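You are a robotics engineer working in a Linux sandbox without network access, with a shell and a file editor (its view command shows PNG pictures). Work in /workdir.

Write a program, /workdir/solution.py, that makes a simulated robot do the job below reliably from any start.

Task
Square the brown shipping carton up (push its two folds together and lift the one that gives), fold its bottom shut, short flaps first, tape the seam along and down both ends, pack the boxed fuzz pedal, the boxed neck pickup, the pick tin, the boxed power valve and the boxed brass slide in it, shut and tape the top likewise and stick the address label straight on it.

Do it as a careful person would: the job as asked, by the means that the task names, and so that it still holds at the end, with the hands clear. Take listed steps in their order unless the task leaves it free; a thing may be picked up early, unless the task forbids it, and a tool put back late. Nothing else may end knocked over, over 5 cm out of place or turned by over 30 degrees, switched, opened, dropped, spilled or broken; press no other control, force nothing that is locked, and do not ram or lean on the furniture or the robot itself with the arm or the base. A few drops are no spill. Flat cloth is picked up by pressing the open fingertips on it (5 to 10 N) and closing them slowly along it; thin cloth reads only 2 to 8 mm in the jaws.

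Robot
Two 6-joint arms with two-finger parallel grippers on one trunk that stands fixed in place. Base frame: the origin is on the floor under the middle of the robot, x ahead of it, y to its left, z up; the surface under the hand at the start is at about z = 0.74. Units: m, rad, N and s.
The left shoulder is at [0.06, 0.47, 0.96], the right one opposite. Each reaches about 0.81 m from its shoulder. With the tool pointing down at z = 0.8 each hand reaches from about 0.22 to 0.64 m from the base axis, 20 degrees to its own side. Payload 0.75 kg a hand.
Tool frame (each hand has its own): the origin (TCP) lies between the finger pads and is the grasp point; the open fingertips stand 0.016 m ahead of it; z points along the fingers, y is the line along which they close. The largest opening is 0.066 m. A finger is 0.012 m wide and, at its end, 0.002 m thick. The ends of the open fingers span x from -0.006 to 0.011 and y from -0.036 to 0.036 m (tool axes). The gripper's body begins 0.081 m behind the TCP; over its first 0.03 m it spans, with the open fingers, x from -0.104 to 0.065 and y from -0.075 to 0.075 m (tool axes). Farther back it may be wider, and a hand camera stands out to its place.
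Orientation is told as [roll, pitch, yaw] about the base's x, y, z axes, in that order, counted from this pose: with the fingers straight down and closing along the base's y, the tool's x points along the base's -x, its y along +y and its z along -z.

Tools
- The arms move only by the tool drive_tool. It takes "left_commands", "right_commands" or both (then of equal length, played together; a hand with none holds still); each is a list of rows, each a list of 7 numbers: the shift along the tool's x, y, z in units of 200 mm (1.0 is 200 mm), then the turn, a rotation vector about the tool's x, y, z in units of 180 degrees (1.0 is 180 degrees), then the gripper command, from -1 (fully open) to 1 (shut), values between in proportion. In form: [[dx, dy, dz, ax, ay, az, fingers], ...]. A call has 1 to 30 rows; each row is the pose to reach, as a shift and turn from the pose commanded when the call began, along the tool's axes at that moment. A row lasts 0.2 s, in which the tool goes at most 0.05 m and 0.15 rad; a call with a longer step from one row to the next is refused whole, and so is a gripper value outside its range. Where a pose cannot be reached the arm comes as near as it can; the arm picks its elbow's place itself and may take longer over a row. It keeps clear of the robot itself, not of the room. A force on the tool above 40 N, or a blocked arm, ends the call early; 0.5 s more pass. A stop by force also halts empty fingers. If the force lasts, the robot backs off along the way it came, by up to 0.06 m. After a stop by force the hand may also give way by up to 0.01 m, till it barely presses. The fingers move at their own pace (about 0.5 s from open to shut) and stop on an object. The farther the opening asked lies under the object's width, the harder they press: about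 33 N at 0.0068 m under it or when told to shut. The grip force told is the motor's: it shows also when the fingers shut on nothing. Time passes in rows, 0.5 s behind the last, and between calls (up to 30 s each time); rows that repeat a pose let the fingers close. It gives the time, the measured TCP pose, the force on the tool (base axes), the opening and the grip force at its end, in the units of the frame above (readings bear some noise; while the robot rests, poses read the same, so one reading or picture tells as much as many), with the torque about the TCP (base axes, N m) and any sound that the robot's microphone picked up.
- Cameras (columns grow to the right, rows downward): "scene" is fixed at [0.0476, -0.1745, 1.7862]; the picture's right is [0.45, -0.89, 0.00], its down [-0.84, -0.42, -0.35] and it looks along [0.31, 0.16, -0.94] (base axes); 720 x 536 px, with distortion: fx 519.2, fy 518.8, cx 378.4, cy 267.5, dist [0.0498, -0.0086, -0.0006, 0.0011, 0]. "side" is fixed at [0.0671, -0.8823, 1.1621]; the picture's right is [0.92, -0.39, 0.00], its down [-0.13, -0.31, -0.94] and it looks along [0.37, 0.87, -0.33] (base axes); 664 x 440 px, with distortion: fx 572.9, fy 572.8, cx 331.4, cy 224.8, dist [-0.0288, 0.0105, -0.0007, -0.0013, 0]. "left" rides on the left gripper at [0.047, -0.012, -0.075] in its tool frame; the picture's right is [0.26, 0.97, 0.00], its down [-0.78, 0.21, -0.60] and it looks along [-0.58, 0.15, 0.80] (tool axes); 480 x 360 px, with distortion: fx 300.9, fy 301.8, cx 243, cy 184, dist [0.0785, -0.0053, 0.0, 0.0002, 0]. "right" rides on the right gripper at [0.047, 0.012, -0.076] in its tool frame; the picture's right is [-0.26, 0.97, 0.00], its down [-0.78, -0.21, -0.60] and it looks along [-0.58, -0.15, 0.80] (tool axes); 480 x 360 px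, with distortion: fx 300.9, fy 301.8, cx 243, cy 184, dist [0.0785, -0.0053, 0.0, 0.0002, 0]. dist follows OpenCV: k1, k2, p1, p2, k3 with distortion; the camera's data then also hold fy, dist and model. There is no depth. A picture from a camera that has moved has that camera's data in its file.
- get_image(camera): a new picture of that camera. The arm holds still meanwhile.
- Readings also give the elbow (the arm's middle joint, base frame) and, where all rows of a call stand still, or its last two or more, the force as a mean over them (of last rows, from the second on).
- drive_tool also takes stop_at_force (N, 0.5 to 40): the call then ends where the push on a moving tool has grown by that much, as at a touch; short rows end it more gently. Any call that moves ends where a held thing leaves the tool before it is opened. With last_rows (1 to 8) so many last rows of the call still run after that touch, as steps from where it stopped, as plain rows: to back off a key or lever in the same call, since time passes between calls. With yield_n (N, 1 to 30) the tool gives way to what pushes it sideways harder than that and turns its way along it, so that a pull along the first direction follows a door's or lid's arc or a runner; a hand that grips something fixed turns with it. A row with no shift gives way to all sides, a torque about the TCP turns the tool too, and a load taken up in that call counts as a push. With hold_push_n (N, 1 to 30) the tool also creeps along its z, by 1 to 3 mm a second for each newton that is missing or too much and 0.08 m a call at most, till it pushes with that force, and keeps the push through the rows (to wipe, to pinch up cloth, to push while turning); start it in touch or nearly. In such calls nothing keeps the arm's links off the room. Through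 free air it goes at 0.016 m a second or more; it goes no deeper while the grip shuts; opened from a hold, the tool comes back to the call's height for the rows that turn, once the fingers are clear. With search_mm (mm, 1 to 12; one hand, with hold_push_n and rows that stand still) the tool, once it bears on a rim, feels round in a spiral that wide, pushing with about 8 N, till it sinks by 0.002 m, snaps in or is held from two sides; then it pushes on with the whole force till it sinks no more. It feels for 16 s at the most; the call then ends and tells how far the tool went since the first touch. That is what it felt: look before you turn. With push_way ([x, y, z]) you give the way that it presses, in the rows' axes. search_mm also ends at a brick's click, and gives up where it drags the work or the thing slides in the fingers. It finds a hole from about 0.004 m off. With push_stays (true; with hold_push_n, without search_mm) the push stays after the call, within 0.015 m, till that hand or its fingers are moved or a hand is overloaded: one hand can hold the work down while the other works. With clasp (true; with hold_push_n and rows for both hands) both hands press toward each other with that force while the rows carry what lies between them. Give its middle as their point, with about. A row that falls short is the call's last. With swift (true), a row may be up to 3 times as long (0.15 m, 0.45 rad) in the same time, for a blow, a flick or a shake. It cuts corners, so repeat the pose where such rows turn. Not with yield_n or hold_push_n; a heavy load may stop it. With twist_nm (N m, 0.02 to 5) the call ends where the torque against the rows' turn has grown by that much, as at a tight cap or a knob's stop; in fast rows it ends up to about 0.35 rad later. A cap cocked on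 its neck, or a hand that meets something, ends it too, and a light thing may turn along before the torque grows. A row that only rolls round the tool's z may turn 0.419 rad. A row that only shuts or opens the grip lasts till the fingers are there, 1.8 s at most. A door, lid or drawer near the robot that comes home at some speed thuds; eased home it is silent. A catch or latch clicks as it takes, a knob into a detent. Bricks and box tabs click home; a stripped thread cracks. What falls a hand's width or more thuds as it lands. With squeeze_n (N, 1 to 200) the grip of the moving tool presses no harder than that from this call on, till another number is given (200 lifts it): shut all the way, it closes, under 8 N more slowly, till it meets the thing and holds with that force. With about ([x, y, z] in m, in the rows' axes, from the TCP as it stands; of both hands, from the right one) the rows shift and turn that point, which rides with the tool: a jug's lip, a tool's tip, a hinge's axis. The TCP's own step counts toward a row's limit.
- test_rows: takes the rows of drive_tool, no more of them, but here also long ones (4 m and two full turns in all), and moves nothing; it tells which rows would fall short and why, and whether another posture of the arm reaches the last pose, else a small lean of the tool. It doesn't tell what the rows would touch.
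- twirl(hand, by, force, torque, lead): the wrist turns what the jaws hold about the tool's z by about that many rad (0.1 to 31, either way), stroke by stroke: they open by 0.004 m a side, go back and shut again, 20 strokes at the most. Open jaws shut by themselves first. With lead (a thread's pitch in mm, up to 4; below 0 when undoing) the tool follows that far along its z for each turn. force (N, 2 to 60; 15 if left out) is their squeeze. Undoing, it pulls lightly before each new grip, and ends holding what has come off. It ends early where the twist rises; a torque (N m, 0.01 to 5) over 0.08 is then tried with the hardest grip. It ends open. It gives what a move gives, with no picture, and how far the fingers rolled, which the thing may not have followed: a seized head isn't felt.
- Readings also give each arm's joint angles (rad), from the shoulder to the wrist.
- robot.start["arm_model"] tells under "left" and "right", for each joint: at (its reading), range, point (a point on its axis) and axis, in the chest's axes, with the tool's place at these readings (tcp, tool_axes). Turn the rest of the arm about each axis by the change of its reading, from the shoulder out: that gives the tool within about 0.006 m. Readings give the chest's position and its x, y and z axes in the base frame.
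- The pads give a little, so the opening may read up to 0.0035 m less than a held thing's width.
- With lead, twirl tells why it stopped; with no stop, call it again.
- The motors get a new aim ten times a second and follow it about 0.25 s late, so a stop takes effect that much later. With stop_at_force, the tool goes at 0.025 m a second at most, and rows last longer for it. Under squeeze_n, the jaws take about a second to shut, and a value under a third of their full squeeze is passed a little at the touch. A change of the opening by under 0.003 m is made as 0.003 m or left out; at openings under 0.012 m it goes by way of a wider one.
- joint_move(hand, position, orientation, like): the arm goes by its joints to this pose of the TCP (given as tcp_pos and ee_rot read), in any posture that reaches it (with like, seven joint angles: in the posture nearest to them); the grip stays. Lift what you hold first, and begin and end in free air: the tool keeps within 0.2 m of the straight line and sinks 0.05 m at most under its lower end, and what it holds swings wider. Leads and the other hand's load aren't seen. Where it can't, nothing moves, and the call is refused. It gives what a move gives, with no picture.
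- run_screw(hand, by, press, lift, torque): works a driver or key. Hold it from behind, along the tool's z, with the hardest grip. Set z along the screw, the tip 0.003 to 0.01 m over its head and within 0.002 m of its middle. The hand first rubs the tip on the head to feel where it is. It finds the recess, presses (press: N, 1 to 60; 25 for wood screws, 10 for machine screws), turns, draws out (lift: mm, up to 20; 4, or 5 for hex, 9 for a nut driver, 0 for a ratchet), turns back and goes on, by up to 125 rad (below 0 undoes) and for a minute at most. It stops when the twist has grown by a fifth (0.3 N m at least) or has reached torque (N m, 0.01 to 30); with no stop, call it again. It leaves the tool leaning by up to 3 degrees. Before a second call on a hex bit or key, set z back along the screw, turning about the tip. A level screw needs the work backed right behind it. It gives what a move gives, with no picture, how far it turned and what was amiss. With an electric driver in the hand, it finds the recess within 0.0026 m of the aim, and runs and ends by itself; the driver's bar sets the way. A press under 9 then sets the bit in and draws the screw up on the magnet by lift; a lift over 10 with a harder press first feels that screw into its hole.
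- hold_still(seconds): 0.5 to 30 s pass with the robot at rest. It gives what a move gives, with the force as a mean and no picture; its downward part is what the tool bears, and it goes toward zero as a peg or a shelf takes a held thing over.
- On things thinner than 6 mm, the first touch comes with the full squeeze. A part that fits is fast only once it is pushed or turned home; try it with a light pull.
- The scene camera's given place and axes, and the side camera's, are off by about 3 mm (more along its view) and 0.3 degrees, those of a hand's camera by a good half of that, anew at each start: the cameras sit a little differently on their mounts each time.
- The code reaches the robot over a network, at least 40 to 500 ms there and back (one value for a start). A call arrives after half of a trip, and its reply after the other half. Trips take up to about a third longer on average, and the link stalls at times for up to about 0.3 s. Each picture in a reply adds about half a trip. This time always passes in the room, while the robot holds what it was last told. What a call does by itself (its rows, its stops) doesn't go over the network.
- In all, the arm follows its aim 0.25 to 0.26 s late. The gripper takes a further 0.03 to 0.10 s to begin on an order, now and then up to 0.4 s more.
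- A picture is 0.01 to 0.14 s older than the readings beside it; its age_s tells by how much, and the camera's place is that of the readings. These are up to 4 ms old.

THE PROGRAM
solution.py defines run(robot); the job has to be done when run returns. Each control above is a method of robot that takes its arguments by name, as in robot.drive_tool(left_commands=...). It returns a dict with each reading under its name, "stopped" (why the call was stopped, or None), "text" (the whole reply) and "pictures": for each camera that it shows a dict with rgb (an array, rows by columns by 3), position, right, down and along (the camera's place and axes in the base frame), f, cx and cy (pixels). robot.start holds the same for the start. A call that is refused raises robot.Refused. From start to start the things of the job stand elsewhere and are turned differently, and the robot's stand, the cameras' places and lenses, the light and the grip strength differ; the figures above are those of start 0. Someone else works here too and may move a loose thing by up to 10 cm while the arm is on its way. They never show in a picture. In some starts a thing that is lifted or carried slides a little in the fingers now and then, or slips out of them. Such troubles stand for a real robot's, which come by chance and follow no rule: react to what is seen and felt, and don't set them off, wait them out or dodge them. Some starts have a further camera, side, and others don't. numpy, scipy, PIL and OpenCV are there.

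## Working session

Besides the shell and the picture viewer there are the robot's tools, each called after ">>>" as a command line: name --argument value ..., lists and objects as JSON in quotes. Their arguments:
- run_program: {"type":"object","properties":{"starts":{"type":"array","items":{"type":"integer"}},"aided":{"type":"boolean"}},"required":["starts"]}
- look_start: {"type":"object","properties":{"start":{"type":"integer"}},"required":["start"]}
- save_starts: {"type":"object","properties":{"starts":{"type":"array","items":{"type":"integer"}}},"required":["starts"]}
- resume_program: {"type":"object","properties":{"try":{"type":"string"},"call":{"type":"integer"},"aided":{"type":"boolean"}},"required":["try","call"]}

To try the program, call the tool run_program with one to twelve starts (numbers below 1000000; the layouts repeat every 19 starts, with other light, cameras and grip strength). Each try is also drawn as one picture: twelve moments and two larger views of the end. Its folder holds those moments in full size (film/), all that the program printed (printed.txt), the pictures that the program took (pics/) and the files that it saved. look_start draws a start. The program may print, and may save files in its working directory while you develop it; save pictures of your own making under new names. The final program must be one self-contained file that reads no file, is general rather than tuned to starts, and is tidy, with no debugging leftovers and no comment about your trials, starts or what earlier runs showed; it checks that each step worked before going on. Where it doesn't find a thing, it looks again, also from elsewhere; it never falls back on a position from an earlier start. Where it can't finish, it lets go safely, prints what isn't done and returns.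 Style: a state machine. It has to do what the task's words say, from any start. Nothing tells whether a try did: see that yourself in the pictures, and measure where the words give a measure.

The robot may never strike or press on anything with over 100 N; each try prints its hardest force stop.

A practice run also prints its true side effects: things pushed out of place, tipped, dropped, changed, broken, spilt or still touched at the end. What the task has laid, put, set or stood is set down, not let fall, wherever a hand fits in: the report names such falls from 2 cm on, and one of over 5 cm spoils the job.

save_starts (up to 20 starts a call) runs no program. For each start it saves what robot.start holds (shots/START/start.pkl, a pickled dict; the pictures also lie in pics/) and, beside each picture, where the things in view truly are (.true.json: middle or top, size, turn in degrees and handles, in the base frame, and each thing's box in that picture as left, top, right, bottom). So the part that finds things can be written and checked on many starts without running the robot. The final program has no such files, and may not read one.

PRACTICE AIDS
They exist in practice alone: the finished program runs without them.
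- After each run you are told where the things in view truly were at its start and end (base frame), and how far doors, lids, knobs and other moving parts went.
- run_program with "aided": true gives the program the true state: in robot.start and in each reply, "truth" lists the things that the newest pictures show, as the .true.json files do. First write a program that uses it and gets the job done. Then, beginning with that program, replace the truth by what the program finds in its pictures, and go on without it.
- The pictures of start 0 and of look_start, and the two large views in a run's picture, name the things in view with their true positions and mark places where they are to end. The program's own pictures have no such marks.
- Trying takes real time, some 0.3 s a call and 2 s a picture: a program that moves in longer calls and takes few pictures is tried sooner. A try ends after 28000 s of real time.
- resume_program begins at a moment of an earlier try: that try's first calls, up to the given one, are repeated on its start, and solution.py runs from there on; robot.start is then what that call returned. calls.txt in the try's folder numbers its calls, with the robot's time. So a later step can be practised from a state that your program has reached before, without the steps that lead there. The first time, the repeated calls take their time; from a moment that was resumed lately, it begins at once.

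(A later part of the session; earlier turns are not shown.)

View /workdir/shots/0/pics/000_scene.png

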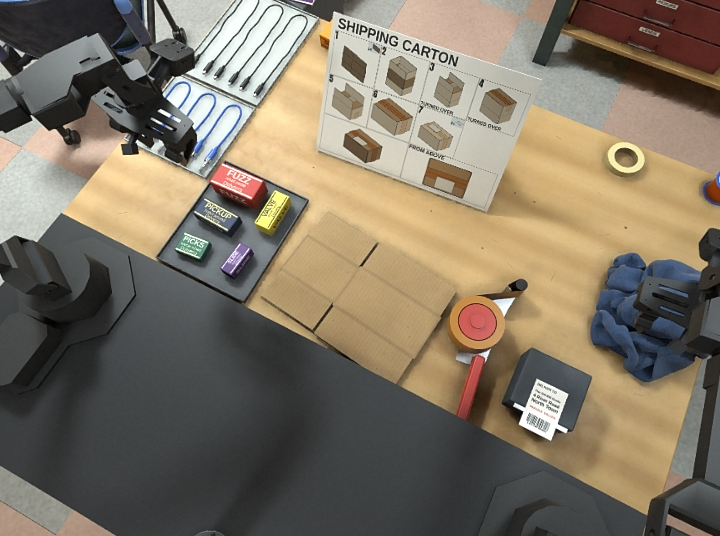

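```bash
cd /workdir; mkdir -p v; cat > crop.py <<'E'
import sys
from PIL import Image
f,x0,y0,x1,y1,s,o=sys.argv[1],*map(int,sys.argv[2:6]),float(sys.argv[6]),sys.argv[7]
im=Image.open(f).crop((x0,y0,x1,y1)); im=im.resize((int(im.width*s),int(im.height*s)),Image.LANCZOS); im.save(o)
E
python3 crop.py shots/0/pics/000_scene.png 305 5 555 220 5 v/a.png
python3 crop.py shots/0/pics/000_scene.png 250 195 610 450 3.5 v/b.png
python3 crop.py shots/0/pics/000_side.png 150 170 480 440 4 v/c.png
python3 - <<'E'
from PIL import Image
import json,glob,pickle
for k in range(0,19,6):
    W=Image.new('RGB',(720*3,536*2))
    for i in range(6):
        if k+i<19:
            W.paste(Image.open(f'shots/{k+i}/pics/000_scene.png'),((i%3)*720,(i//3)*536))
    W.save(f'v/m{k}.png')
for s in range(19):
    t=json.load(open(f'shots/{s}/pics/000_scene.true.json'))
    d=pickle.load(open(f'shots/{s}/start.pkl','rb'))
    print('--',s,list(d['pictures']),d['pictures']['scene']['position'],d['pictures']['scene']['along'],d['pictures']['scene']['f'],d['chest position'],d['left_tcp_pos'],d['right_tcp_pos'])
    for o in t['things']:
        if 'patch' in o['name']: continue
        print('   ',o['name'],o.get('centre',o.get('top')),o.get('size'),o.get('yaw'),o.get('handles',''),o.get('pivot',''),o.get('now',''))
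E
```

```text
-- 0 ['scene', 'right', 'left', 'side'] [ 0.0476 -0.1745  1.7862] [ 0.3117  0.1577 -0.937 ] 519.2 [-0.0001, -0.0001, 0.9599] [0.3088, 0.3378, 1.071] [0.3943, -0.4687, 1.034]
    brown shipping carton [0.329, 0.079, 0.742] [0.2, 0.101, 0.004] -97.0   
    boxed fuzz pedal [0.415, 0.357, 0.768] [0.105, 0.054, 0.048] -88.0   
    brown shipping carton inside [0.285, 0.085, 0.813] [0.188, 0.128] -97.0   
    boxed neck pickup [0.332, 0.362, 0.759] [0.092, 0.044, 0.03] -93.0   
    pick tin [0.25, 0.372, 0.754] [0.062, 0.046, 0.02] -85.0   
    boxed power valve [0.395, 0.259, 0.762] [0.088, 0.036, 0.036] 1.0   
    boxed brass slide [0.265, 0.27, 0.759] [0.07, 0.03, 0.03] -4.0   
    address label [0.262, -0.4, 0.815] [0.06, 0.09, 0.0] -90.0   
    label feeder [0.3, -0.4, 0.777] [0.12, 0.118, 0.075] -90.0   
    blue tour t-shirt [0.541, -0.537, 0.786] None None   
    order tray [0.33, 0.322, 0.746] [0.22, 0.27, 0.012] -90.0   
    red tape gun [0.328, -0.246, 0.769] [0.307, 0.125, 0.058] 6.0 [[0.237, -0.274, 0.769]]  
    brown shipping carton left bottom flap [0.251, 0.119, 0.748] None None [[0.222, 0.1, 0.749]] [0.287, 0.115, 0.748] 0.0
    brown shipping carton left wall [0.333, 0.109, 0.748] None None  [0.325, 0.04, 0.749] 2.0
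-- 1 ['scene', 'right', 'left', 'side'] [ 0.4843 -0.018   1.8513] [-0.1196  0.066  -0.9906] 548.8 [0.0001, 0.0001, 0.96] [0.3343, 0.2519, 1.0668] [0.2863, -0.0283, 1.0757]
    brown shipping carton [0.375, 0.021, 0.742] [0.2, 0.101, 0.004] -65.0   
    boxed fuzz pedal [0.515, 0.307, 0.768] [0.105, 0.054, 0.048] -88.0   
    brown shipping carton inside [0.335, 0.002, 0.813] [0.188, 0.128] -65.0   
    boxed neck pickup [0.432, 0.312, 0.759] [0.092, 0.044, 0.03] -93.0   
    pick tin [0.35, 0.322, 0.754] [0.062, 0.046, 0.02] -85.0   
    boxed power valve [0.495, 0.209, 0.762] [0.088, 0.036, 0.036] 1.0   
    boxed brass slide [0.365, 0.22, 0.759] [0.07, 0.03, 0.03] -4.0   
    address label [0.362, -0.45, 0.815] [0.06, 0.09, 0.0] -90.0   
    brown shipping carton left bottom flap [0.288, 0.013, 0.748] None None [[0.273, -0.019, 0.749]] [0.32, 0.028, 0.748] 0.0
    brown shipping carton front bottom flap [0.297, -0.016, 0.742] None None [[0.259, 0.002, 0.742]] [0.33, -0.001, 0.742] 0.0
    order tray [0.43, 0.272, 0.746] [0.22, 0.27, 0.012] -90.0   
    brown shipping carton left wall [0.363, 0.048, 0.748] None None  [0.392, -0.015, 0.749] 2.0
    brown shipping carton back bottom flap [0.357, -0.142, 0.751] None None [[0.346, -0.183, 0.751]] [0.389, -0.127, 0.751] 0.0
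    brown shipping carton back wall [0.435, -0.106, 0.751] None None  [0.478, -0.196, 0.749] 178.0
    brown shipping carton left top flap [0.437, 0.083, 0.748] None None [[0.462, 0.095, 0.748]] [0.405, 0.068, 0.748] 0.0
    brown shipping carton front top flap [0.454, 0.058, 0.742] None None [[0.478, 0.069, 0.742]] [0.421, 0.043, 0.742] 0.0
-- 2 ['scene', 'right', 'left', 'side'] [ 0.5287 -0.2019  1.8292] [-0.2327  0.1396 -0.9625] 552.7 [-0.0, 0.0001, 0.9599] [0.3687, 0.1954, 0.9827] [0.2797, -0.0708, 1.0724]
    brown shipping carton [0.337, -0.022, 0.742] [0.2, 0.101, 0.004] -77.0   
    boxed fuzz pedal [0.465, 0.257, 0.768] [0.105, 0.054, 0.048] -88.0   
    brown shipping carton inside [0.294, -0.033, 0.813] [0.188, 0.128] -77.0   
    boxed neck pickup [0.382, 0.262, 0.759] [0.092, 0.044, 0.03] -93.0   
    pick tin [0.3, 0.272, 0.754] [0.062, 0.046, 0.02] -85.0   
    boxed power valve [0.445, 0.159, 0.762] [0.088, 0.036, 0.036] 1.0   
    boxed brass slide [0.315, 0.17, 0.759] [0.07, 0.03, 0.03] -4.0   
    address label [0.312, -0.5, 0.815] [0.06, 0.09, 0.0] -90.0   
    order tray [0.38, 0.222, 0.746] [0.22, 0.27, 0.012] -90.0   
    brown shipping carton left top flap [0.41, 0.026, 0.748] None None [[0.437, 0.032, 0.748]] [0.375, 0.018, 0.748] 0.0
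    brown shipping carton left wall [0.33, 0.007, 0.748] None None  [0.346, -0.061, 0.749] 2.0
    brown shipping carton front top flap [0.421, -0.002, 0.742] None None [[0.447, 0.004, 0.742]] [0.386, -0.01, 0.742] 0.0
    brown shipping carton left bottom flap [0.25, -0.012, 0.748] None None [[0.228, -0.04, 0.749]] [0.284, -0.004, 0.748] 0.0
    brown shipping carton front bottom flap [0.253, -0.042, 0.742] None None [[0.219, -0.017, 0.742]] [0.288, -0.034, 0.742] 0.0
-- 3 ['scene', 'right', 'left', 'side'] [0.0453 0.1396 2.1092] [ 0.2824 -0.0851 -0.9555] 743.4 [0.0001, -0.0002, 0.96] [0.4107, 0.3991, 1.0381] [0.3498, -0.0312, 0.9857]
    boxed fuzz pedal [0.515, 0.357, 0.768] [0.105, 0.054, 0.048] -88.0   
    brown shipping carton inside [0.328, 0.075, 0.813] [0.188, 0.128] -81.0   
    boxed neck pickup [0.432, 0.362, 0.759] [0.092, 0.044, 0.03] -93.0   
    pick tin [0.35, 0.372, 0.754] [0.062, 0.046, 0.02] -85.0   
    boxed power valve [0.495, 0.259, 0.762] [0.088, 0.036, 0.036] 1.0   
    boxed brass slide [0.365, 0.27, 0.759] [0.07, 0.03, 0.03] -4.0   
    address label [0.362, -0.4, 0.815] [0.06, 0.09, 0.0] -90.0   
    brown shipping carton back wall [0.392, -0.056, 0.751] None None  [0.407, -0.155, 0.749] 178.0
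    brown shipping carton back bottom flap [0.307, -0.069, 0.751] None None [[0.285, -0.105, 0.751]] [0.342, -0.064, 0.751] 0.0
    brown shipping carton right wall [0.397, -0.086, 0.744] None None  [0.386, -0.017, 0.743] 2.0
    brown shipping carton right bottom flap [0.315, -0.098, 0.744] None None [[0.285, -0.08, 0.743]] [0.351, -0.093, 0.744] -0.0
    brown shipping carton back top flap [0.478, -0.044, 0.751] None None [[0.505, -0.04, 0.751]] [0.442, -0.049, 0.751] 0.0
    brown shipping carton front bottom flap [0.286, 0.069, 0.742] None None [[0.255, 0.097, 0.742]] [0.322, 0.074, 0.742] 0.0
    brown shipping carton left wall [0.367, 0.112, 0.748] None None  [0.378, 0.043, 0.749] 2.0
    brown shipping carton left bottom flap [0.286, 0.1, 0.748] None None [[0.262, 0.073, 0.749]] [0.321, 0.105, 0.748] 0.0
    brown shipping carton front top flap [0.457, 0.095, 0.742] None None [[0.484, 0.099, 0.742]] [0.422, 0.089, 0.742] 0.0
-- 4 ['scene', 'right', 'left', 'side'] [ 0.2743 -0.2005  1.7785] [ 0.1296  0.2498 -0.9596] 472.7 [0.0, -0.0001, 0.96] [0.3445, 0.2365, 1.0137] [0.2874, -0.0116, 1.059]
    brown shipping carton [0.488, 0.078, 0.742] [0.2, 0.101, 0.004] -85.0   
    boxed fuzz pedal [0.565, 0.357, 0.768] [0.105, 0.054, 0.048] -88.0   
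    brown shipping carton inside [0.444, 0.074, 0.813] [0.188, 0.128] -85.0   
    boxed neck pickup [0.482, 0.362, 0.759] [0.092, 0.044, 0.03] -93.0   
    pick tin [0.4, 0.372, 0.754] [0.062, 0.046, 0.02] -85.0   
    boxed power valve [0.545, 0.259, 0.762] [0.088, 0.036, 0.036] 1.0   
    boxed brass slide [0.415, 0.27, 0.759] [0.07, 0.03, 0.03] -4.0   
    address label [0.412, -0.4, 0.815] [0.06, 0.09, 0.0] -90.0   
    brown shipping carton left bottom flap [0.403, 0.1, 0.748] None None [[0.378, 0.076, 0.749]] [0.439, 0.103, 0.748] 0.0
    order tray [0.48, 0.322, 0.746] [0.22, 0.27, 0.012] -90.0   
    brown shipping carton front bottom flap [0.402, 0.07, 0.742] None None [[0.372, 0.1, 0.742]] [0.437, 0.073, 0.742] 0.0
    brown shipping carton left wall [0.485, 0.108, 0.748] None None  [0.491, 0.038, 0.749] 2.0
    brown shipping carton back bottom flap [0.414, -0.07, 0.751] None None [[0.39, -0.104, 0.751]] [0.45, -0.066, 0.751] 0.0
    brown shipping carton left top flap [0.567, 0.115, 0.748] None None [[0.595, 0.117, 0.748]] [0.532, 0.112, 0.748] 0.0
    brown shipping carton back wall [0.5, -0.062, 0.751] None None  [0.509, -0.161, 0.749] 178.0
    brown shipping carton front top flap [0.574, 0.085, 0.742] None None [[0.601, 0.088, 0.742]] [0.538, 0.082, 0.742] 0.0
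-- 5 ['scene', 'right', 'left', 'side'] [0.0649 0.2176 1.7734] [ 0.2258 -0.1197 -0.9668] 519.2 [-0.0002, -0.0, 0.9599] [0.3333, 0.4085, 1.0616] [0.285, 0.0302, 0.9737]
    brown shipping carton [0.344, 0.115, 0.742] [0.2, 0.101, 0.004] -74.0   
    boxed fuzz pedal [0.415, 0.407, 0.768] [0.105, 0.054, 0.048] -88.0   
    brown shipping carton inside [0.301, 0.103, 0.813] [0.188, 0.128] -74.0   
    boxed neck pickup [0.332, 0.412, 0.759] [0.092, 0.044, 0.03] -93.0   
    pick tin [0.25, 0.422, 0.754] [0.062, 0.046, 0.02] -85.0   
    boxed power valve [0.395, 0.309, 0.762] [0.088, 0.036, 0.036] 1.0   
    boxed brass slide [0.265, 0.32, 0.759] [0.07, 0.03, 0.03] -4.0   
    address label [0.262, -0.35, 0.815] [0.06, 0.09, 0.0] -90.0   
    brown shipping carton back bottom flap [0.298, -0.043, 0.751] None None [[0.28, -0.082, 0.751]] [0.332, -0.034, 0.751] 0.0
    brown shipping carton back wall [0.381, -0.02, 0.751] None None  [0.408, -0.116, 0.749] 178.0
    brown shipping carton front bottom flap [0.26, 0.091, 0.742] None None [[0.225, 0.115, 0.742]] [0.295, 0.101, 0.742] 0.0
    brown shipping carton left bottom flap [0.256, 0.121, 0.748] None None [[0.236, 0.093, 0.749]] [0.29, 0.131, 0.748] 0.0
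    brown shipping carton left wall [0.335, 0.144, 0.748] None None  [0.354, 0.076, 0.749] 2.0
    brown shipping carton back top flap [0.464, 0.003, 0.751] None None [[0.491, 0.01, 0.751]] [0.43, -0.006, 0.751] 0.0
    brown shipping carton front top flap [0.427, 0.138, 0.742] None None [[0.453, 0.145, 0.742]] [0.392, 0.128, 0.742] 0.0
    brown shipping carton left top flap [0.415, 0.166, 0.748] None None [[0.441, 0.173, 0.748]] [0.38, 0.156, 0.748] 0.0
-- 6 ['scene', 'right', 'left', 'side'] [0.1434 0.0045 1.8027] [ 0.1577  0.1203 -0.9801] 652.2 [-0.0001, 0.0001, 0.9601] [0.2639, 0.4044, 1.0674] [0.2837, 0.0331, 0.9457]
    brown shipping carton [0.343, 0.119, 0.742] [0.2, 0.101, 0.004] -116.0   
    boxed fuzz pedal [0.415, 0.407, 0.768] [0.105, 0.054, 0.048] -88.0   
    brown shipping carton inside [0.303, 0.139, 0.813] [0.188, 0.128] -116.0   
    boxed neck pickup [0.332, 0.412, 0.759] [0.092, 0.044, 0.03] -93.0   
    pick tin [0.25, 0.422, 0.754] [0.062, 0.046, 0.02] -85.0   
    boxed power valve [0.395, 0.309, 0.762] [0.088, 0.036, 0.036] 1.0   
    boxed brass slide [0.265, 0.32, 0.759] [0.07, 0.03, 0.03] -4.0   
    address label [0.262, -0.35, 0.815] [0.06, 0.09, 0.0] -90.0   
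    brown shipping carton back wall [0.282, -0.006, 0.751] None None  [0.238, -0.096, 0.749] 178.0
    brown shipping carton back bottom flap [0.204, 0.031, 0.751] None None [[0.165, 0.014, 0.751]] [0.236, 0.016, 0.751] 0.0
    brown shipping carton back top flap [0.359, -0.044, 0.751] None None [[0.384, -0.056, 0.751]] [0.327, -0.029, 0.751] 0.0
    brown shipping carton left wall [0.356, 0.146, 0.748] None None  [0.325, 0.083, 0.749] 2.0
    brown shipping carton front bottom flap [0.265, 0.157, 0.742] None None [[0.255, 0.198, 0.742]] [0.297, 0.141, 0.742] 0.0
    brown shipping carton left bottom flap [0.282, 0.182, 0.748] None None [[0.248, 0.174, 0.749]] [0.314, 0.167, 0.748] 0.0
    brown shipping carton front top flap [0.42, 0.081, 0.742] None None [[0.445, 0.07, 0.742]] [0.388, 0.097, 0.742] 0.0
    brown shipping carton left top flap [0.43, 0.11, 0.748] None None [[0.455, 0.098, 0.748]] [0.398, 0.126, 0.748] 0.0
-- 7 ['scene', 'right', 'left', 'side'] [0.1312 0.1596 1.7519] [ 0.2357 -0.1778 -0.9554] 542.8 [-0.0001, 0.0, 0.9601] [0.3694, 0.2849, 1.0259] [0.3466, -0.0583, 1.0165]
    brown shipping carton [0.429, 0.022, 0.742] [0.2, 0.101, 0.004] -90.0   
    boxed fuzz pedal [0.515, 0.307, 0.768] [0.105, 0.054, 0.048] -88.0   
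    brown shipping carton inside [0.384, 0.022, 0.813] [0.188, 0.128] -90.0   
    boxed neck pickup [0.432, 0.312, 0.759] [0.092, 0.044, 0.03] -93.0   
    pick tin [0.35, 0.322, 0.754] [0.062, 0.046, 0.02] -85.0   
    boxed power valve [0.495, 0.209, 0.762] [0.088, 0.036, 0.036] 1.0   
    boxed brass slide [0.365, 0.22, 0.759] [0.07, 0.03, 0.03] -4.0   
    address label [0.362, -0.45, 0.815] [0.06, 0.09, 0.0] -90.0   
    brown shipping carton back bottom flap [0.344, -0.118, 0.751] None None [[0.317, -0.151, 0.751]] [0.379, -0.118, 0.751] 0.0
    brown shipping carton back wall [0.43, -0.118, 0.751] None None  [0.431, -0.218, 0.749] 178.0
    brown shipping carton front bottom flap [0.343, 0.022, 0.742] None None [[0.315, 0.054, 0.742]] [0.378, 0.022, 0.742] 0.0
    brown shipping carton left bottom flap [0.346, 0.052, 0.748] None None [[0.319, 0.029, 0.749]] [0.382, 0.052, 0.748] 0.0
    order tray [0.43, 0.272, 0.746] [0.22, 0.27, 0.012] -90.0   
    brown shipping carton left wall [0.429, 0.053, 0.748] None None  [0.429, -0.018, 0.749] 2.0
    brown shipping carton back top flap [0.516, -0.117, 0.751] None None [[0.544, -0.117, 0.751]] [0.481, -0.117, 0.751] 0.0
    brown shipping carton front top flap [0.515, 0.023, 0.742] None None [[0.542, 0.023, 0.742]] [0.48, 0.023, 0.742] 0.0
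-- 8 ['scene', 'right', 'left', 'side'] [0.2449 0.106  1.8033] [ 0.1832  0.0426 -0.9822] 600.1 [0.0001, 0.0, 0.9601] [0.3173, 0.4949, 1.0379] [0.351, 0.0002, 0.9797]
    brown shipping carton [0.403, 0.162, 0.742] [0.2, 0.101, 0.004] -70.0   
    boxed fuzz pedal [0.515, 0.457, 0.768] [0.105, 0.054, 0.048] -88.0   
    brown shipping carton inside [0.361, 0.147, 0.813] [0.188, 0.128] -70.0   
    boxed neck pickup [0.432, 0.462, 0.759] [0.092, 0.044, 0.03] -93.0   
    pick tin [0.35, 0.472, 0.754] [0.062, 0.046, 0.02] -85.0   
    boxed power valve [0.495, 0.359, 0.762] [0.088, 0.036, 0.036] 1.0   
    boxed brass slide [0.365, 0.37, 0.759] [0.07, 0.03, 0.03] -4.0   
    address label [0.362, -0.3, 0.815] [0.06, 0.09, 0.0] -90.0   
    brown shipping carton back bottom flap [0.368, 0.001, 0.751] None None [[0.353, -0.038, 0.751]] [0.402, 0.013, 0.751] 0.0
    brown shipping carton back wall [0.45, 0.03, 0.751] None None  [0.483, -0.064, 0.749] 178.0
    brown shipping carton front bottom flap [0.322, 0.133, 0.742] None None [[0.285, 0.154, 0.742]] [0.355, 0.145, 0.742] 0.0
    red tape gun [0.43, -0.147, 0.769] [0.307, 0.125, 0.058] 6.0 [[0.339, -0.175, 0.769]]  
    brown shipping carton left bottom flap [0.315, 0.163, 0.748] None None [[0.297, 0.133, 0.749]] [0.349, 0.175, 0.748] 0.0
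    brown shipping carton back top flap [0.531, 0.059, 0.751] None None [[0.557, 0.068, 0.751]] [0.497, 0.047, 0.751] 0.0
    brown shipping carton left wall [0.393, 0.19, 0.748] None None  [0.416, 0.124, 0.749] 2.0
    order tray [0.43, 0.422, 0.746] [0.22, 0.27, 0.012] -90.0   
-- 9 ['scene', 'right', 'left', 'side'] [-0.0388  0.0846  1.7895] [ 0.3235 -0.0667 -0.9439] 655.1 [-0.0001, 0.0001, 0.9599] [0.4227, 0.3419, 0.9932] [0.286, -0.0298, 1.0396]
    brown shipping carton [0.328, -0.01, 0.742] [0.2, 0.101, 0.004] -79.0   
    boxed fuzz pedal [0.415, 0.307, 0.768] [0.105, 0.054, 0.048] -88.0   
    brown shipping carton inside [0.284, -0.019, 0.813] [0.188, 0.128] -79.0   
    boxed neck pickup [0.332, 0.312, 0.759] [0.092, 0.044, 0.03] -93.0   
    pick tin [0.25, 0.322, 0.754] [0.062, 0.046, 0.02] -85.0   
    boxed power valve [0.395, 0.209, 0.762] [0.088, 0.036, 0.036] 1.0   
    boxed brass slide [0.265, 0.22, 0.759] [0.07, 0.03, 0.03] -4.0   
    address label [0.262, -0.45, 0.815] [0.06, 0.09, 0.0] -90.0   
    order tray [0.33, 0.272, 0.746] [0.22, 0.27, 0.012] -90.0   
< truncated 81 characters >9, -0.024, 0.749]] [0.276, 0.01, 0.748] 0.0
    brown shipping carton left wall [0.322, 0.019, 0.748] None None  [0.336, -0.049, 0.749] 2.0
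    brown shipping carton front bottom flap [0.243, -0.027, 0.742] None None [[0.21, -0.001, 0.742]] [0.278, -0.02, 0.742] 0.0
-- 10 ['scene', 'right', 'left', 'side'] [ 0.3141 -0.0867  2.1564] [ 0.0444  0.1187 -0.9919] 671.7 [0.0001, -0.0, 0.9601] [0.3722, 0.3366, 1.0294] [0.35, -0.0257, 0.9827]
    brown shipping carton [0.418, 0.097, 0.742] [0.2, 0.101, 0.004] -91.0   
    boxed fuzz pedal [0.515, 0.407, 0.768] [0.105, 0.054, 0.048] -88.0   
    brown shipping carton inside [0.374, 0.097, 0.813] [0.188, 0.128] -91.0   
    boxed neck pickup [0.432, 0.412, 0.759] [0.092, 0.044, 0.03] -93.0   
    pick tin [0.35, 0.422, 0.754] [0.062, 0.046, 0.02] -85.0   
    boxed power valve [0.495, 0.309, 0.762] [0.088, 0.036, 0.036] 1.0   
    boxed brass slide [0.365, 0.32, 0.759] [0.07, 0.03, 0.03] -4.0   
    address label [0.362, -0.35, 0.815] [0.06, 0.09, 0.0] -90.0   
    brown shipping carton back bottom flap [0.331, -0.042, 0.751] None None [[0.303, -0.074, 0.751]] [0.366, -0.042, 0.751] 0.0
    brown shipping carton back wall [0.417, -0.043, 0.751] None None  [0.416, -0.143, 0.749] 178.0
    brown shipping carton front bottom flap [0.332, 0.098, 0.742] None None [[0.305, 0.13, 0.742]] [0.368, 0.097, 0.742] 0.0
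    brown shipping carton back top flap [0.503, -0.044, 0.751] None None [[0.53, -0.044, 0.751]] [0.468, -0.043, 0.751] 0.0
    brown shipping carton left bottom flap [0.336, 0.128, 0.748] None None [[0.309, 0.106, 0.749]] [0.372, 0.128, 0.748] 0.0
    brown shipping carton left wall [0.419, 0.127, 0.748] None None  [0.418, 0.057, 0.749] 2.0
    order tray [0.43, 0.372, 0.746] [0.22, 0.27, 0.012] -90.0   
    red tape gun [0.443, -0.207, 0.769] [0.307, 0.125, 0.058] 0.0 [[0.35, -0.225, 0.769]]  
-- 11 ['scene', 'right', 'left', 'side'] [ 0.2534 -0.0024  1.8018] [ 0.1486 -0.0175 -0.9887] 584.6 [-0.0001, -0.0, 0.9599] [0.355, 0.2203, 1.0445] [0.2799, -0.0706, 1.0603]
    brown shipping carton [0.384, 0.023, 0.742] [0.2, 0.101, 0.004] -85.0   
    boxed fuzz pedal [0.515, 0.307, 0.768] [0.105, 0.054, 0.048] -88.0   
    brown shipping carton inside [0.339, 0.019, 0.813] [0.188, 0.128] -85.0   
    boxed neck pickup [0.432, 0.312, 0.759] [0.092, 0.044, 0.03] -93.0   
    pick tin [0.35, 0.322, 0.754] [0.062, 0.046, 0.02] -85.0   
    boxed power valve [0.495, 0.209, 0.762] [0.088, 0.036, 0.036] 1.0   
    boxed brass slide [0.365, 0.22, 0.759] [0.07, 0.03, 0.03] -4.0   
    address label [0.362, -0.45, 0.815] [0.06, 0.09, 0.0] -90.0   
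    brown shipping carton back bottom flap [0.309, -0.124, 0.751] None None [[0.285, -0.158, 0.751]] [0.345, -0.121, 0.751] 0.0
    order tray [0.43, 0.272, 0.746] [0.22, 0.27, 0.012] -90.0   
    brown shipping carton right bottom flap [0.316, -0.153, 0.744] None None [[0.287, -0.134, 0.743]] [0.351, -0.15, 0.744] -0.0
    brown shipping carton front bottom flap [0.298, 0.016, 0.742] None None [[0.268, 0.046, 0.742]] [0.333, 0.019, 0.742] 0.0
    brown shipping carton back wall [0.395, -0.117, 0.751] None None  [0.404, -0.216, 0.749] 178.0
    brown shipping carton left bottom flap [0.299, 0.046, 0.748] None None [[0.274, 0.021, 0.749]] [0.334, 0.049, 0.748] 0.0
    brown shipping carton left wall [0.381, 0.053, 0.748] None None  [0.387, -0.017, 0.749] 2.0
    brown shipping carton left top flap [0.463, 0.06, 0.748] None None [[0.49, 0.062, 0.748]] [0.428, 0.057, 0.748] 0.0
-- 12 ['scene', 'right', 'left', 'side'] [-0.0272 -0.2014  1.7509] [ 0.3565  0.227  -0.9063] 628.7 [-0.0, -0.0001, 0.96] [0.3812, 0.3124, 1.0397] [0.2879, -0.0167, 1.0014]
    brown shipping carton [0.311, 0.008, 0.742] [0.2, 0.101, 0.004] -75.0   
    boxed fuzz pedal [0.415, 0.307, 0.768] [0.105, 0.054, 0.048] -88.0   
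    brown shipping carton inside [0.268, -0.003, 0.813] [0.188, 0.128] -75.0   
    boxed neck pickup [0.332, 0.312, 0.759] [0.092, 0.044, 0.03] -93.0   
    pick tin [0.25, 0.322, 0.754] [0.062, 0.046, 0.02] -85.0   
    boxed power valve [0.395, 0.209, 0.762] [0.088, 0.036, 0.036] 1.0   
    boxed brass slide [0.265, 0.22, 0.759] [0.07, 0.03, 0.03] -4.0   
    address label [0.262, -0.45, 0.815] [0.06, 0.09, 0.0] -90.0   
    brown shipping carton left wall [0.304, 0.037, 0.748] None None  [0.322, -0.03, 0.749] 2.0
    brown shipping carton left bottom flap [0.224, 0.016, 0.748] None None [[0.203, -0.012, 0.749]] [0.259, 0.025, 0.748] 0.0
    brown shipping carton front bottom flap [0.228, -0.014, 0.742] None None [[0.193, 0.01, 0.742]] [0.263, -0.005, 0.742] 0.0
    brown shipping carton left top flap [0.383, 0.059, 0.748] None None [[0.41, 0.066, 0.748]] [0.349, 0.049, 0.748] 0.0
    brown shipping carton back wall [0.348, -0.127, 0.751] None None  [0.373, -0.224, 0.749] 178.0
    brown shipping carton front top flap [0.395, 0.031, 0.742] None None [[0.421, 0.038, 0.742]] [0.36, 0.021, 0.742] 0.0
    brown shipping carton back bottom flap [0.264, -0.149, 0.751] None None [[0.246, -0.187, 0.751]] [0.299, -0.14, 0.751] 0.0
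    brown shipping carton back top flap [0.431, -0.105, 0.751] None None [[0.457, -0.098, 0.751]] [0.396, -0.114, 0.751] 0.0
-- 13 ['scene', 'right', 'left', 'side'] [ 0.1799 -0.038   1.8324] [ 0.2348 -0.0115 -0.972 ] 627.5 [0.0, 0.0, 0.9601] [0.3593, 0.2133, 1.0099] [0.3306, -0.1226, 1.0132]
    brown shipping carton [0.441, -0.011, 0.742] [0.2, 0.101, 0.004] -88.0   
    boxed fuzz pedal [0.515, 0.257, 0.768] [0.105, 0.054, 0.048] -88.0   
    brown shipping carton inside [0.396, -0.012, 0.813] [0.188, 0.128] -88.0   
    boxed neck pickup [0.432, 0.262, 0.759] [0.092, 0.044, 0.03] -93.0   
    pick tin [0.35, 0.272, 0.754] [0.062, 0.046, 0.02] -85.0   
    boxed power valve [0.495, 0.159, 0.762] [0.088, 0.036, 0.036] 1.0   
    boxed brass slide [0.365, 0.17, 0.759] [0.07, 0.03, 0.03] -4.0   
    address label [0.362, -0.5, 0.815] [0.06, 0.09, 0.0] -90.0   
    brown shipping carton back bottom flap [0.358, -0.153, 0.751] None None [[0.332, -0.186, 0.751]] [0.394, -0.152, 0.751] 0.0
    order tray [0.43, 0.222, 0.746] [0.22, 0.27, 0.012] -90.0   
    brown shipping carton back wall [0.445, -0.151, 0.751] None None  [0.448, -0.251, 0.749] 178.0
    brown shipping carton front bottom flap [0.354, -0.013, 0.742] None None [[0.326, 0.018, 0.742]] [0.39, -0.012, 0.742] 0.0
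    brown shipping carton left bottom flap [0.357, 0.017, 0.748] None None [[0.331, -0.006, 0.749]] [0.393, 0.018, 0.748] 0.0
    brown shipping carton left wall [0.44, 0.019, 0.748] None None  [0.442, -0.051, 0.749] 2.0
    brown shipping carton back top flap [0.531, -0.148, 0.751] None None [[0.558, -0.148, 0.751]] [0.495, -0.149, 0.751] 0.0
    brown shipping carton front top flap [0.527, -0.009, 0.742] None None [[0.554, -0.008, 0.742]] [0.491, -0.01, 0.742] 0.0
-- 14 ['scene', 'right', 'left', 'side'] [ 0.2292 -0.0097  1.8381] [ 0.1988  0.1109 -0.9737] 607.4 [-0.0, 0.0001, 0.9601] [0.3568, 0.289, 0.9925] [0.3511, -0.0248, 1.0221]
    brown shipping carton [0.378, 0.071, 0.742] [0.2, 0.101, 0.004] -67.0   
    boxed fuzz pedal [0.515, 0.357, 0.768] [0.105, 0.054, 0.048] -88.0   
    brown shipping carton inside [0.337, 0.053, 0.813] [0.188, 0.128] -67.0   
    boxed neck pickup [0.432, 0.362, 0.759] [0.092, 0.044, 0.03] -93.0   
    pick tin [0.35, 0.372, 0.754] [0.062, 0.046, 0.02] -85.0   
    boxed power valve [0.495, 0.259, 0.762] [0.088, 0.036, 0.036] 1.0   
    boxed brass slide [0.365, 0.27, 0.759] [0.07, 0.03, 0.03] -4.0   
    address label [0.362, -0.4, 0.815] [0.06, 0.09, 0.0] -90.0   
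    order tray [0.43, 0.322, 0.746] [0.22, 0.27, 0.012] -90.0   
    brown shipping carton back bottom flap [0.354, -0.092, 0.751] None None [[0.342, -0.132, 0.751]] [0.387, -0.078, 0.751] 0.0
    brown shipping carton back wall [0.433, -0.058, 0.751] None None  [0.473, -0.149, 0.749] 178.0
    brown shipping carton front bottom flap [0.299, 0.037, 0.742] None None [[0.261, 0.055, 0.742]] [0.331, 0.051, 0.742] 0.0
    brown shipping carton left bottom flap [0.29, 0.066, 0.748] None None [[0.274, 0.034, 0.749]] [0.323, 0.08, 0.748] 0.0
    brown shipping carton left wall [0.366, 0.098, 0.748] None None  [0.394, 0.034, 0.749] 2.0
    brown shipping carton left top flap [0.442, 0.131, 0.748] None None [[0.467, 0.142, 0.748]] [0.409, 0.117, 0.748] 0.0
    brown shipping carton back top flap [0.513, -0.023, 0.751] None None [[0.538, -0.013, 0.751]] [0.48, -0.038, 0.751] 0.0
-- 15 ['scene', 'right', 'left', 'side'] [0.119  0.0036 1.8039] [ 0.1511 -0.0209 -0.9883] 625.1 [0.0, 0.0, 0.96] [0.3931, 0.3099, 0.9744] [0.2837, -0.0477, 0.948]
    boxed fuzz pedal [0.415, 0.307, 0.768] [0.105, 0.054, 0.048] -88.0   
    brown shipping carton inside [0.23, -0.005, 0.813] [0.188, 0.128] -62.0   
    boxed neck pickup [0.332, 0.312, 0.759] [0.092, 0.044, 0.03] -93.0   
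    pick tin [0.25, 0.322, 0.754] [0.062, 0.046, 0.02] -85.0   
    boxed power valve [0.395, 0.209, 0.762] [0.088, 0.036, 0.036] 1.0   
    boxed brass slide [0.265, 0.22, 0.759] [0.07, 0.03, 0.03] -4.0   
    address label [0.262, -0.45, 0.815] [0.06, 0.09, 0.0] -90.0   
    brown shipping carton back wall [0.335, -0.108, 0.751] None None  [0.381, -0.197, 0.749] 178.0
    brown shipping carton left wall [0.255, 0.042, 0.748] None None  [0.288, -0.02, 0.749] 2.0
    brown shipping carton back bottom flap [0.258, -0.149, 0.751] None None [[0.249, -0.19, 0.751]] [0.29, -0.132, 0.751] 0.0
    brown shipping carton front bottom flap [0.193, -0.025, 0.742] None None [[0.154, -0.009, 0.742]] [0.225, -0.008, 0.742] 0.0
    brown shipping carton left bottom flap [0.182, 0.004, 0.748] None None [[0.169, -0.029, 0.749]] [0.214, 0.02, 0.748] 0.0
    brown shipping carton back top flap [0.411, -0.068, 0.751] None None [[0.435, -0.055, 0.751]] [0.379, -0.085, 0.751] 0.0
    brown shipping carton front top flap [0.346, 0.056, 0.742] None None [[0.37, 0.068, 0.742]] [0.314, 0.039, 0.742] 0.0
    brown shipping carton left top flap [0.328, 0.081, 0.748] None None [[0.352, 0.093, 0.748]] [0.297, 0.064, 0.748] 0.0
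    order tray [0.33, 0.272, 0.746] [0.22, 0.27, 0.012] -90.0   
-- 16 ['scene', 'right', 'left', 'side'] [0.126  0.2597 1.7804] [ 0.1613 -0.1188 -0.9797] 595.7 [0.0, 0.0, 0.9599] [0.2699, 0.3758, 1.0777] [0.2842, 0.0375, 0.9458]
    brown shipping carton [0.267, 0.125, 0.742] [0.2, 0.101, 0.004] -73.0   
    boxed fuzz pedal [0.415, 0.407, 0.768] [0.105, 0.054, 0.048] -88.0   
    brown shipping carton inside [0.224, 0.113, 0.813] [0.188, 0.128] -73.0   
    boxed neck pickup [0.332, 0.412, 0.759] [0.092, 0.044, 0.03] -93.0   
    pick tin [0.25, 0.422, 0.754] [0.062, 0.046, 0.02] -85.0   
    boxed power valve [0.395, 0.309, 0.762] [0.088, 0.036, 0.036] 1.0   
    boxed brass slide [0.265, 0.32, 0.759] [0.07, 0.03, 0.03] -4.0   
    address label [0.262, -0.35, 0.815] [0.06, 0.09, 0.0] -90.0   
    brown shipping carton back wall [0.307, -0.009, 0.751] None None  [0.335, -0.105, 0.749] 178.0
    brown shipping carton back bottom flap [0.224, -0.033, 0.751] None None [[0.207, -0.072, 0.751]] [0.258, -0.023, 0.751] 0.0
    brown shipping carton back top flap [0.39, 0.016, 0.751] None None [[0.416, 0.024, 0.751]] [0.355, 0.006, 0.751] 0.0
    brown shipping carton left wall [0.258, 0.154, 0.748] None None  [0.278, 0.087, 0.749] 2.0
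    brown shipping carton front bottom flap [0.184, 0.101, 0.742] None None [[0.149, 0.124, 0.742]] [0.218, 0.111, 0.742] 0.0
    brown shipping carton front top flap [0.349, 0.15, 0.742] None None [[0.376, 0.158, 0.742]] [0.315, 0.14, 0.742] 0.0
    brown shipping carton left bottom flap [0.179, 0.131, 0.748] None None [[0.159, 0.101, 0.749]] [0.213, 0.141, 0.748] 0.0
    brown shipping carton left top flap [0.337, 0.178, 0.748] None None [[0.363, 0.186, 0.748]] [0.303, 0.168, 0.748] 0.0
-- 17 ['scene', 'right', 'left', 'side'] [0.1525 0.0737 1.7854] [ 0.2708  0.0764 -0.9596] 609.6 [0.0001, 0.0001, 0.9599] [0.3364, 0.4406, 1.0252] [0.287, 0.0003, 0.9958]
    brown shipping carton [0.41, 0.18, 0.742] [0.2, 0.101, 0.004] -90.0   
    boxed fuzz pedal [0.515, 0.457, 0.768] [0.105, 0.054, 0.048] -88.0   
    brown shipping carton inside [0.365, 0.18, 0.813] [0.188, 0.128] -90.0   
    boxed neck pickup [0.432, 0.462, 0.759] [0.092, 0.044, 0.03] -93.0   
    pick tin [0.35, 0.472, 0.754] [0.062, 0.046, 0.02] -85.0   
    boxed power valve [0.495, 0.359, 0.762] [0.088, 0.036, 0.036] 1.0   
    boxed brass slide [0.365, 0.37, 0.759] [0.07, 0.03, 0.03] -4.0   
    address label [0.362, -0.3, 0.815] [0.06, 0.09, 0.0] -90.0   
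    brown shipping carton back bottom flap [0.324, 0.04, 0.751] None None [[0.296, 0.008, 0.751]] [0.359, 0.04, 0.751] 0.0
    brown shipping carton back wall [0.41, 0.04, 0.751] None None  [0.41, -0.06, 0.749] 178.0
    order tray [0.43, 0.422, 0.746] [0.22, 0.27, 0.012] -90.0   
    brown shipping carton front bottom flap [0.324, 0.18, 0.742] None None [[0.296, 0.212, 0.742]] [0.359, 0.18, 0.742] 0.0
    brown shipping carton left bottom flap [0.328, 0.21, 0.748] None None [[0.3, 0.188, 0.749]] [0.363, 0.21, 0.748] 0.0
    brown shipping carton back top flap [0.496, 0.04, 0.751] None None [[0.524, 0.04, 0.751]] [0.461, 0.04, 0.751] 0.0
    red tape gun [0.44, -0.155, 0.769] [0.307, 0.125, 0.058] 5.0 [[0.348, -0.18, 0.769]]  
    brown shipping carton left wall [0.41, 0.21, 0.748] None None  [0.41, 0.14, 0.749] 2.0
-- 18 ['scene', 'right', 'left', 'side'] [0.1399 0.0819 1.7821] [ 0.2812  0.0625 -0.9576] 610.6 [-0.0001, -0.0001, 0.96] [0.3536, 0.4578, 1.0173] [0.2849, 0.0307, 0.969]
    brown shipping carton [0.41, 0.18, 0.742] [0.2, 0.101, 0.004] -90.0   
    boxed fuzz pedal [0.515, 0.457, 0.768] [0.105, 0.054, 0.048] -88.0   
    brown shipping carton inside [0.365, 0.18, 0.813] [0.188, 0.128] -90.0   
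    boxed neck pickup [0.432, 0.462, 0.759] [0.092, 0.044, 0.03] -93.0   
    pick tin [0.35, 0.472, 0.754] [0.062, 0.046, 0.02] -85.0   
    boxed power valve [0.495, 0.359, 0.762] [0.088, 0.036, 0.036] 1.0   
    boxed brass slide [0.365, 0.37, 0.759] [0.07, 0.03, 0.03] -4.0   
    address label [0.362, -0.3, 0.815] [0.06, 0.09, 0.0] -90.0   
    brown shipping carton back bottom flap [0.324, 0.04, 0.751] None None [[0.296, 0.008, 0.751]] [0.359, 0.04, 0.751] 0.0
    brown shipping carton back wall [0.41, 0.04, 0.751] None None  [0.41, -0.06, 0.749] 178.0
    brown shipping carton front bottom flap [0.324, 0.18, 0.742] None None [[0.296, 0.212, 0.742]] [0.359, 0.18, 0.742] 0.0
    order tray [0.43, 0.422, 0.746] [0.22, 0.27, 0.012] -90.0   
    brown shipping carton left bottom flap [0.328, 0.21, 0.748] None None [[0.3, 0.188, 0.749]] [0.363, 0.21, 0.748] 0.0
    brown shipping carton back top flap [0.496, 0.04, 0.751] None None [[0.524, 0.04, 0.751]] [0.461, 0.04, 0.751] 0.0
    brown shipping carton left wall [0.41, 0.21, 0.748] None None  [0.41, 0.14, 0.749] 2.0
    red tape gun [0.44, -0.155, 0.769] [0.307, 0.125, 0.058] 5.0 [[0.348, -0.18, 0.769]]  
```

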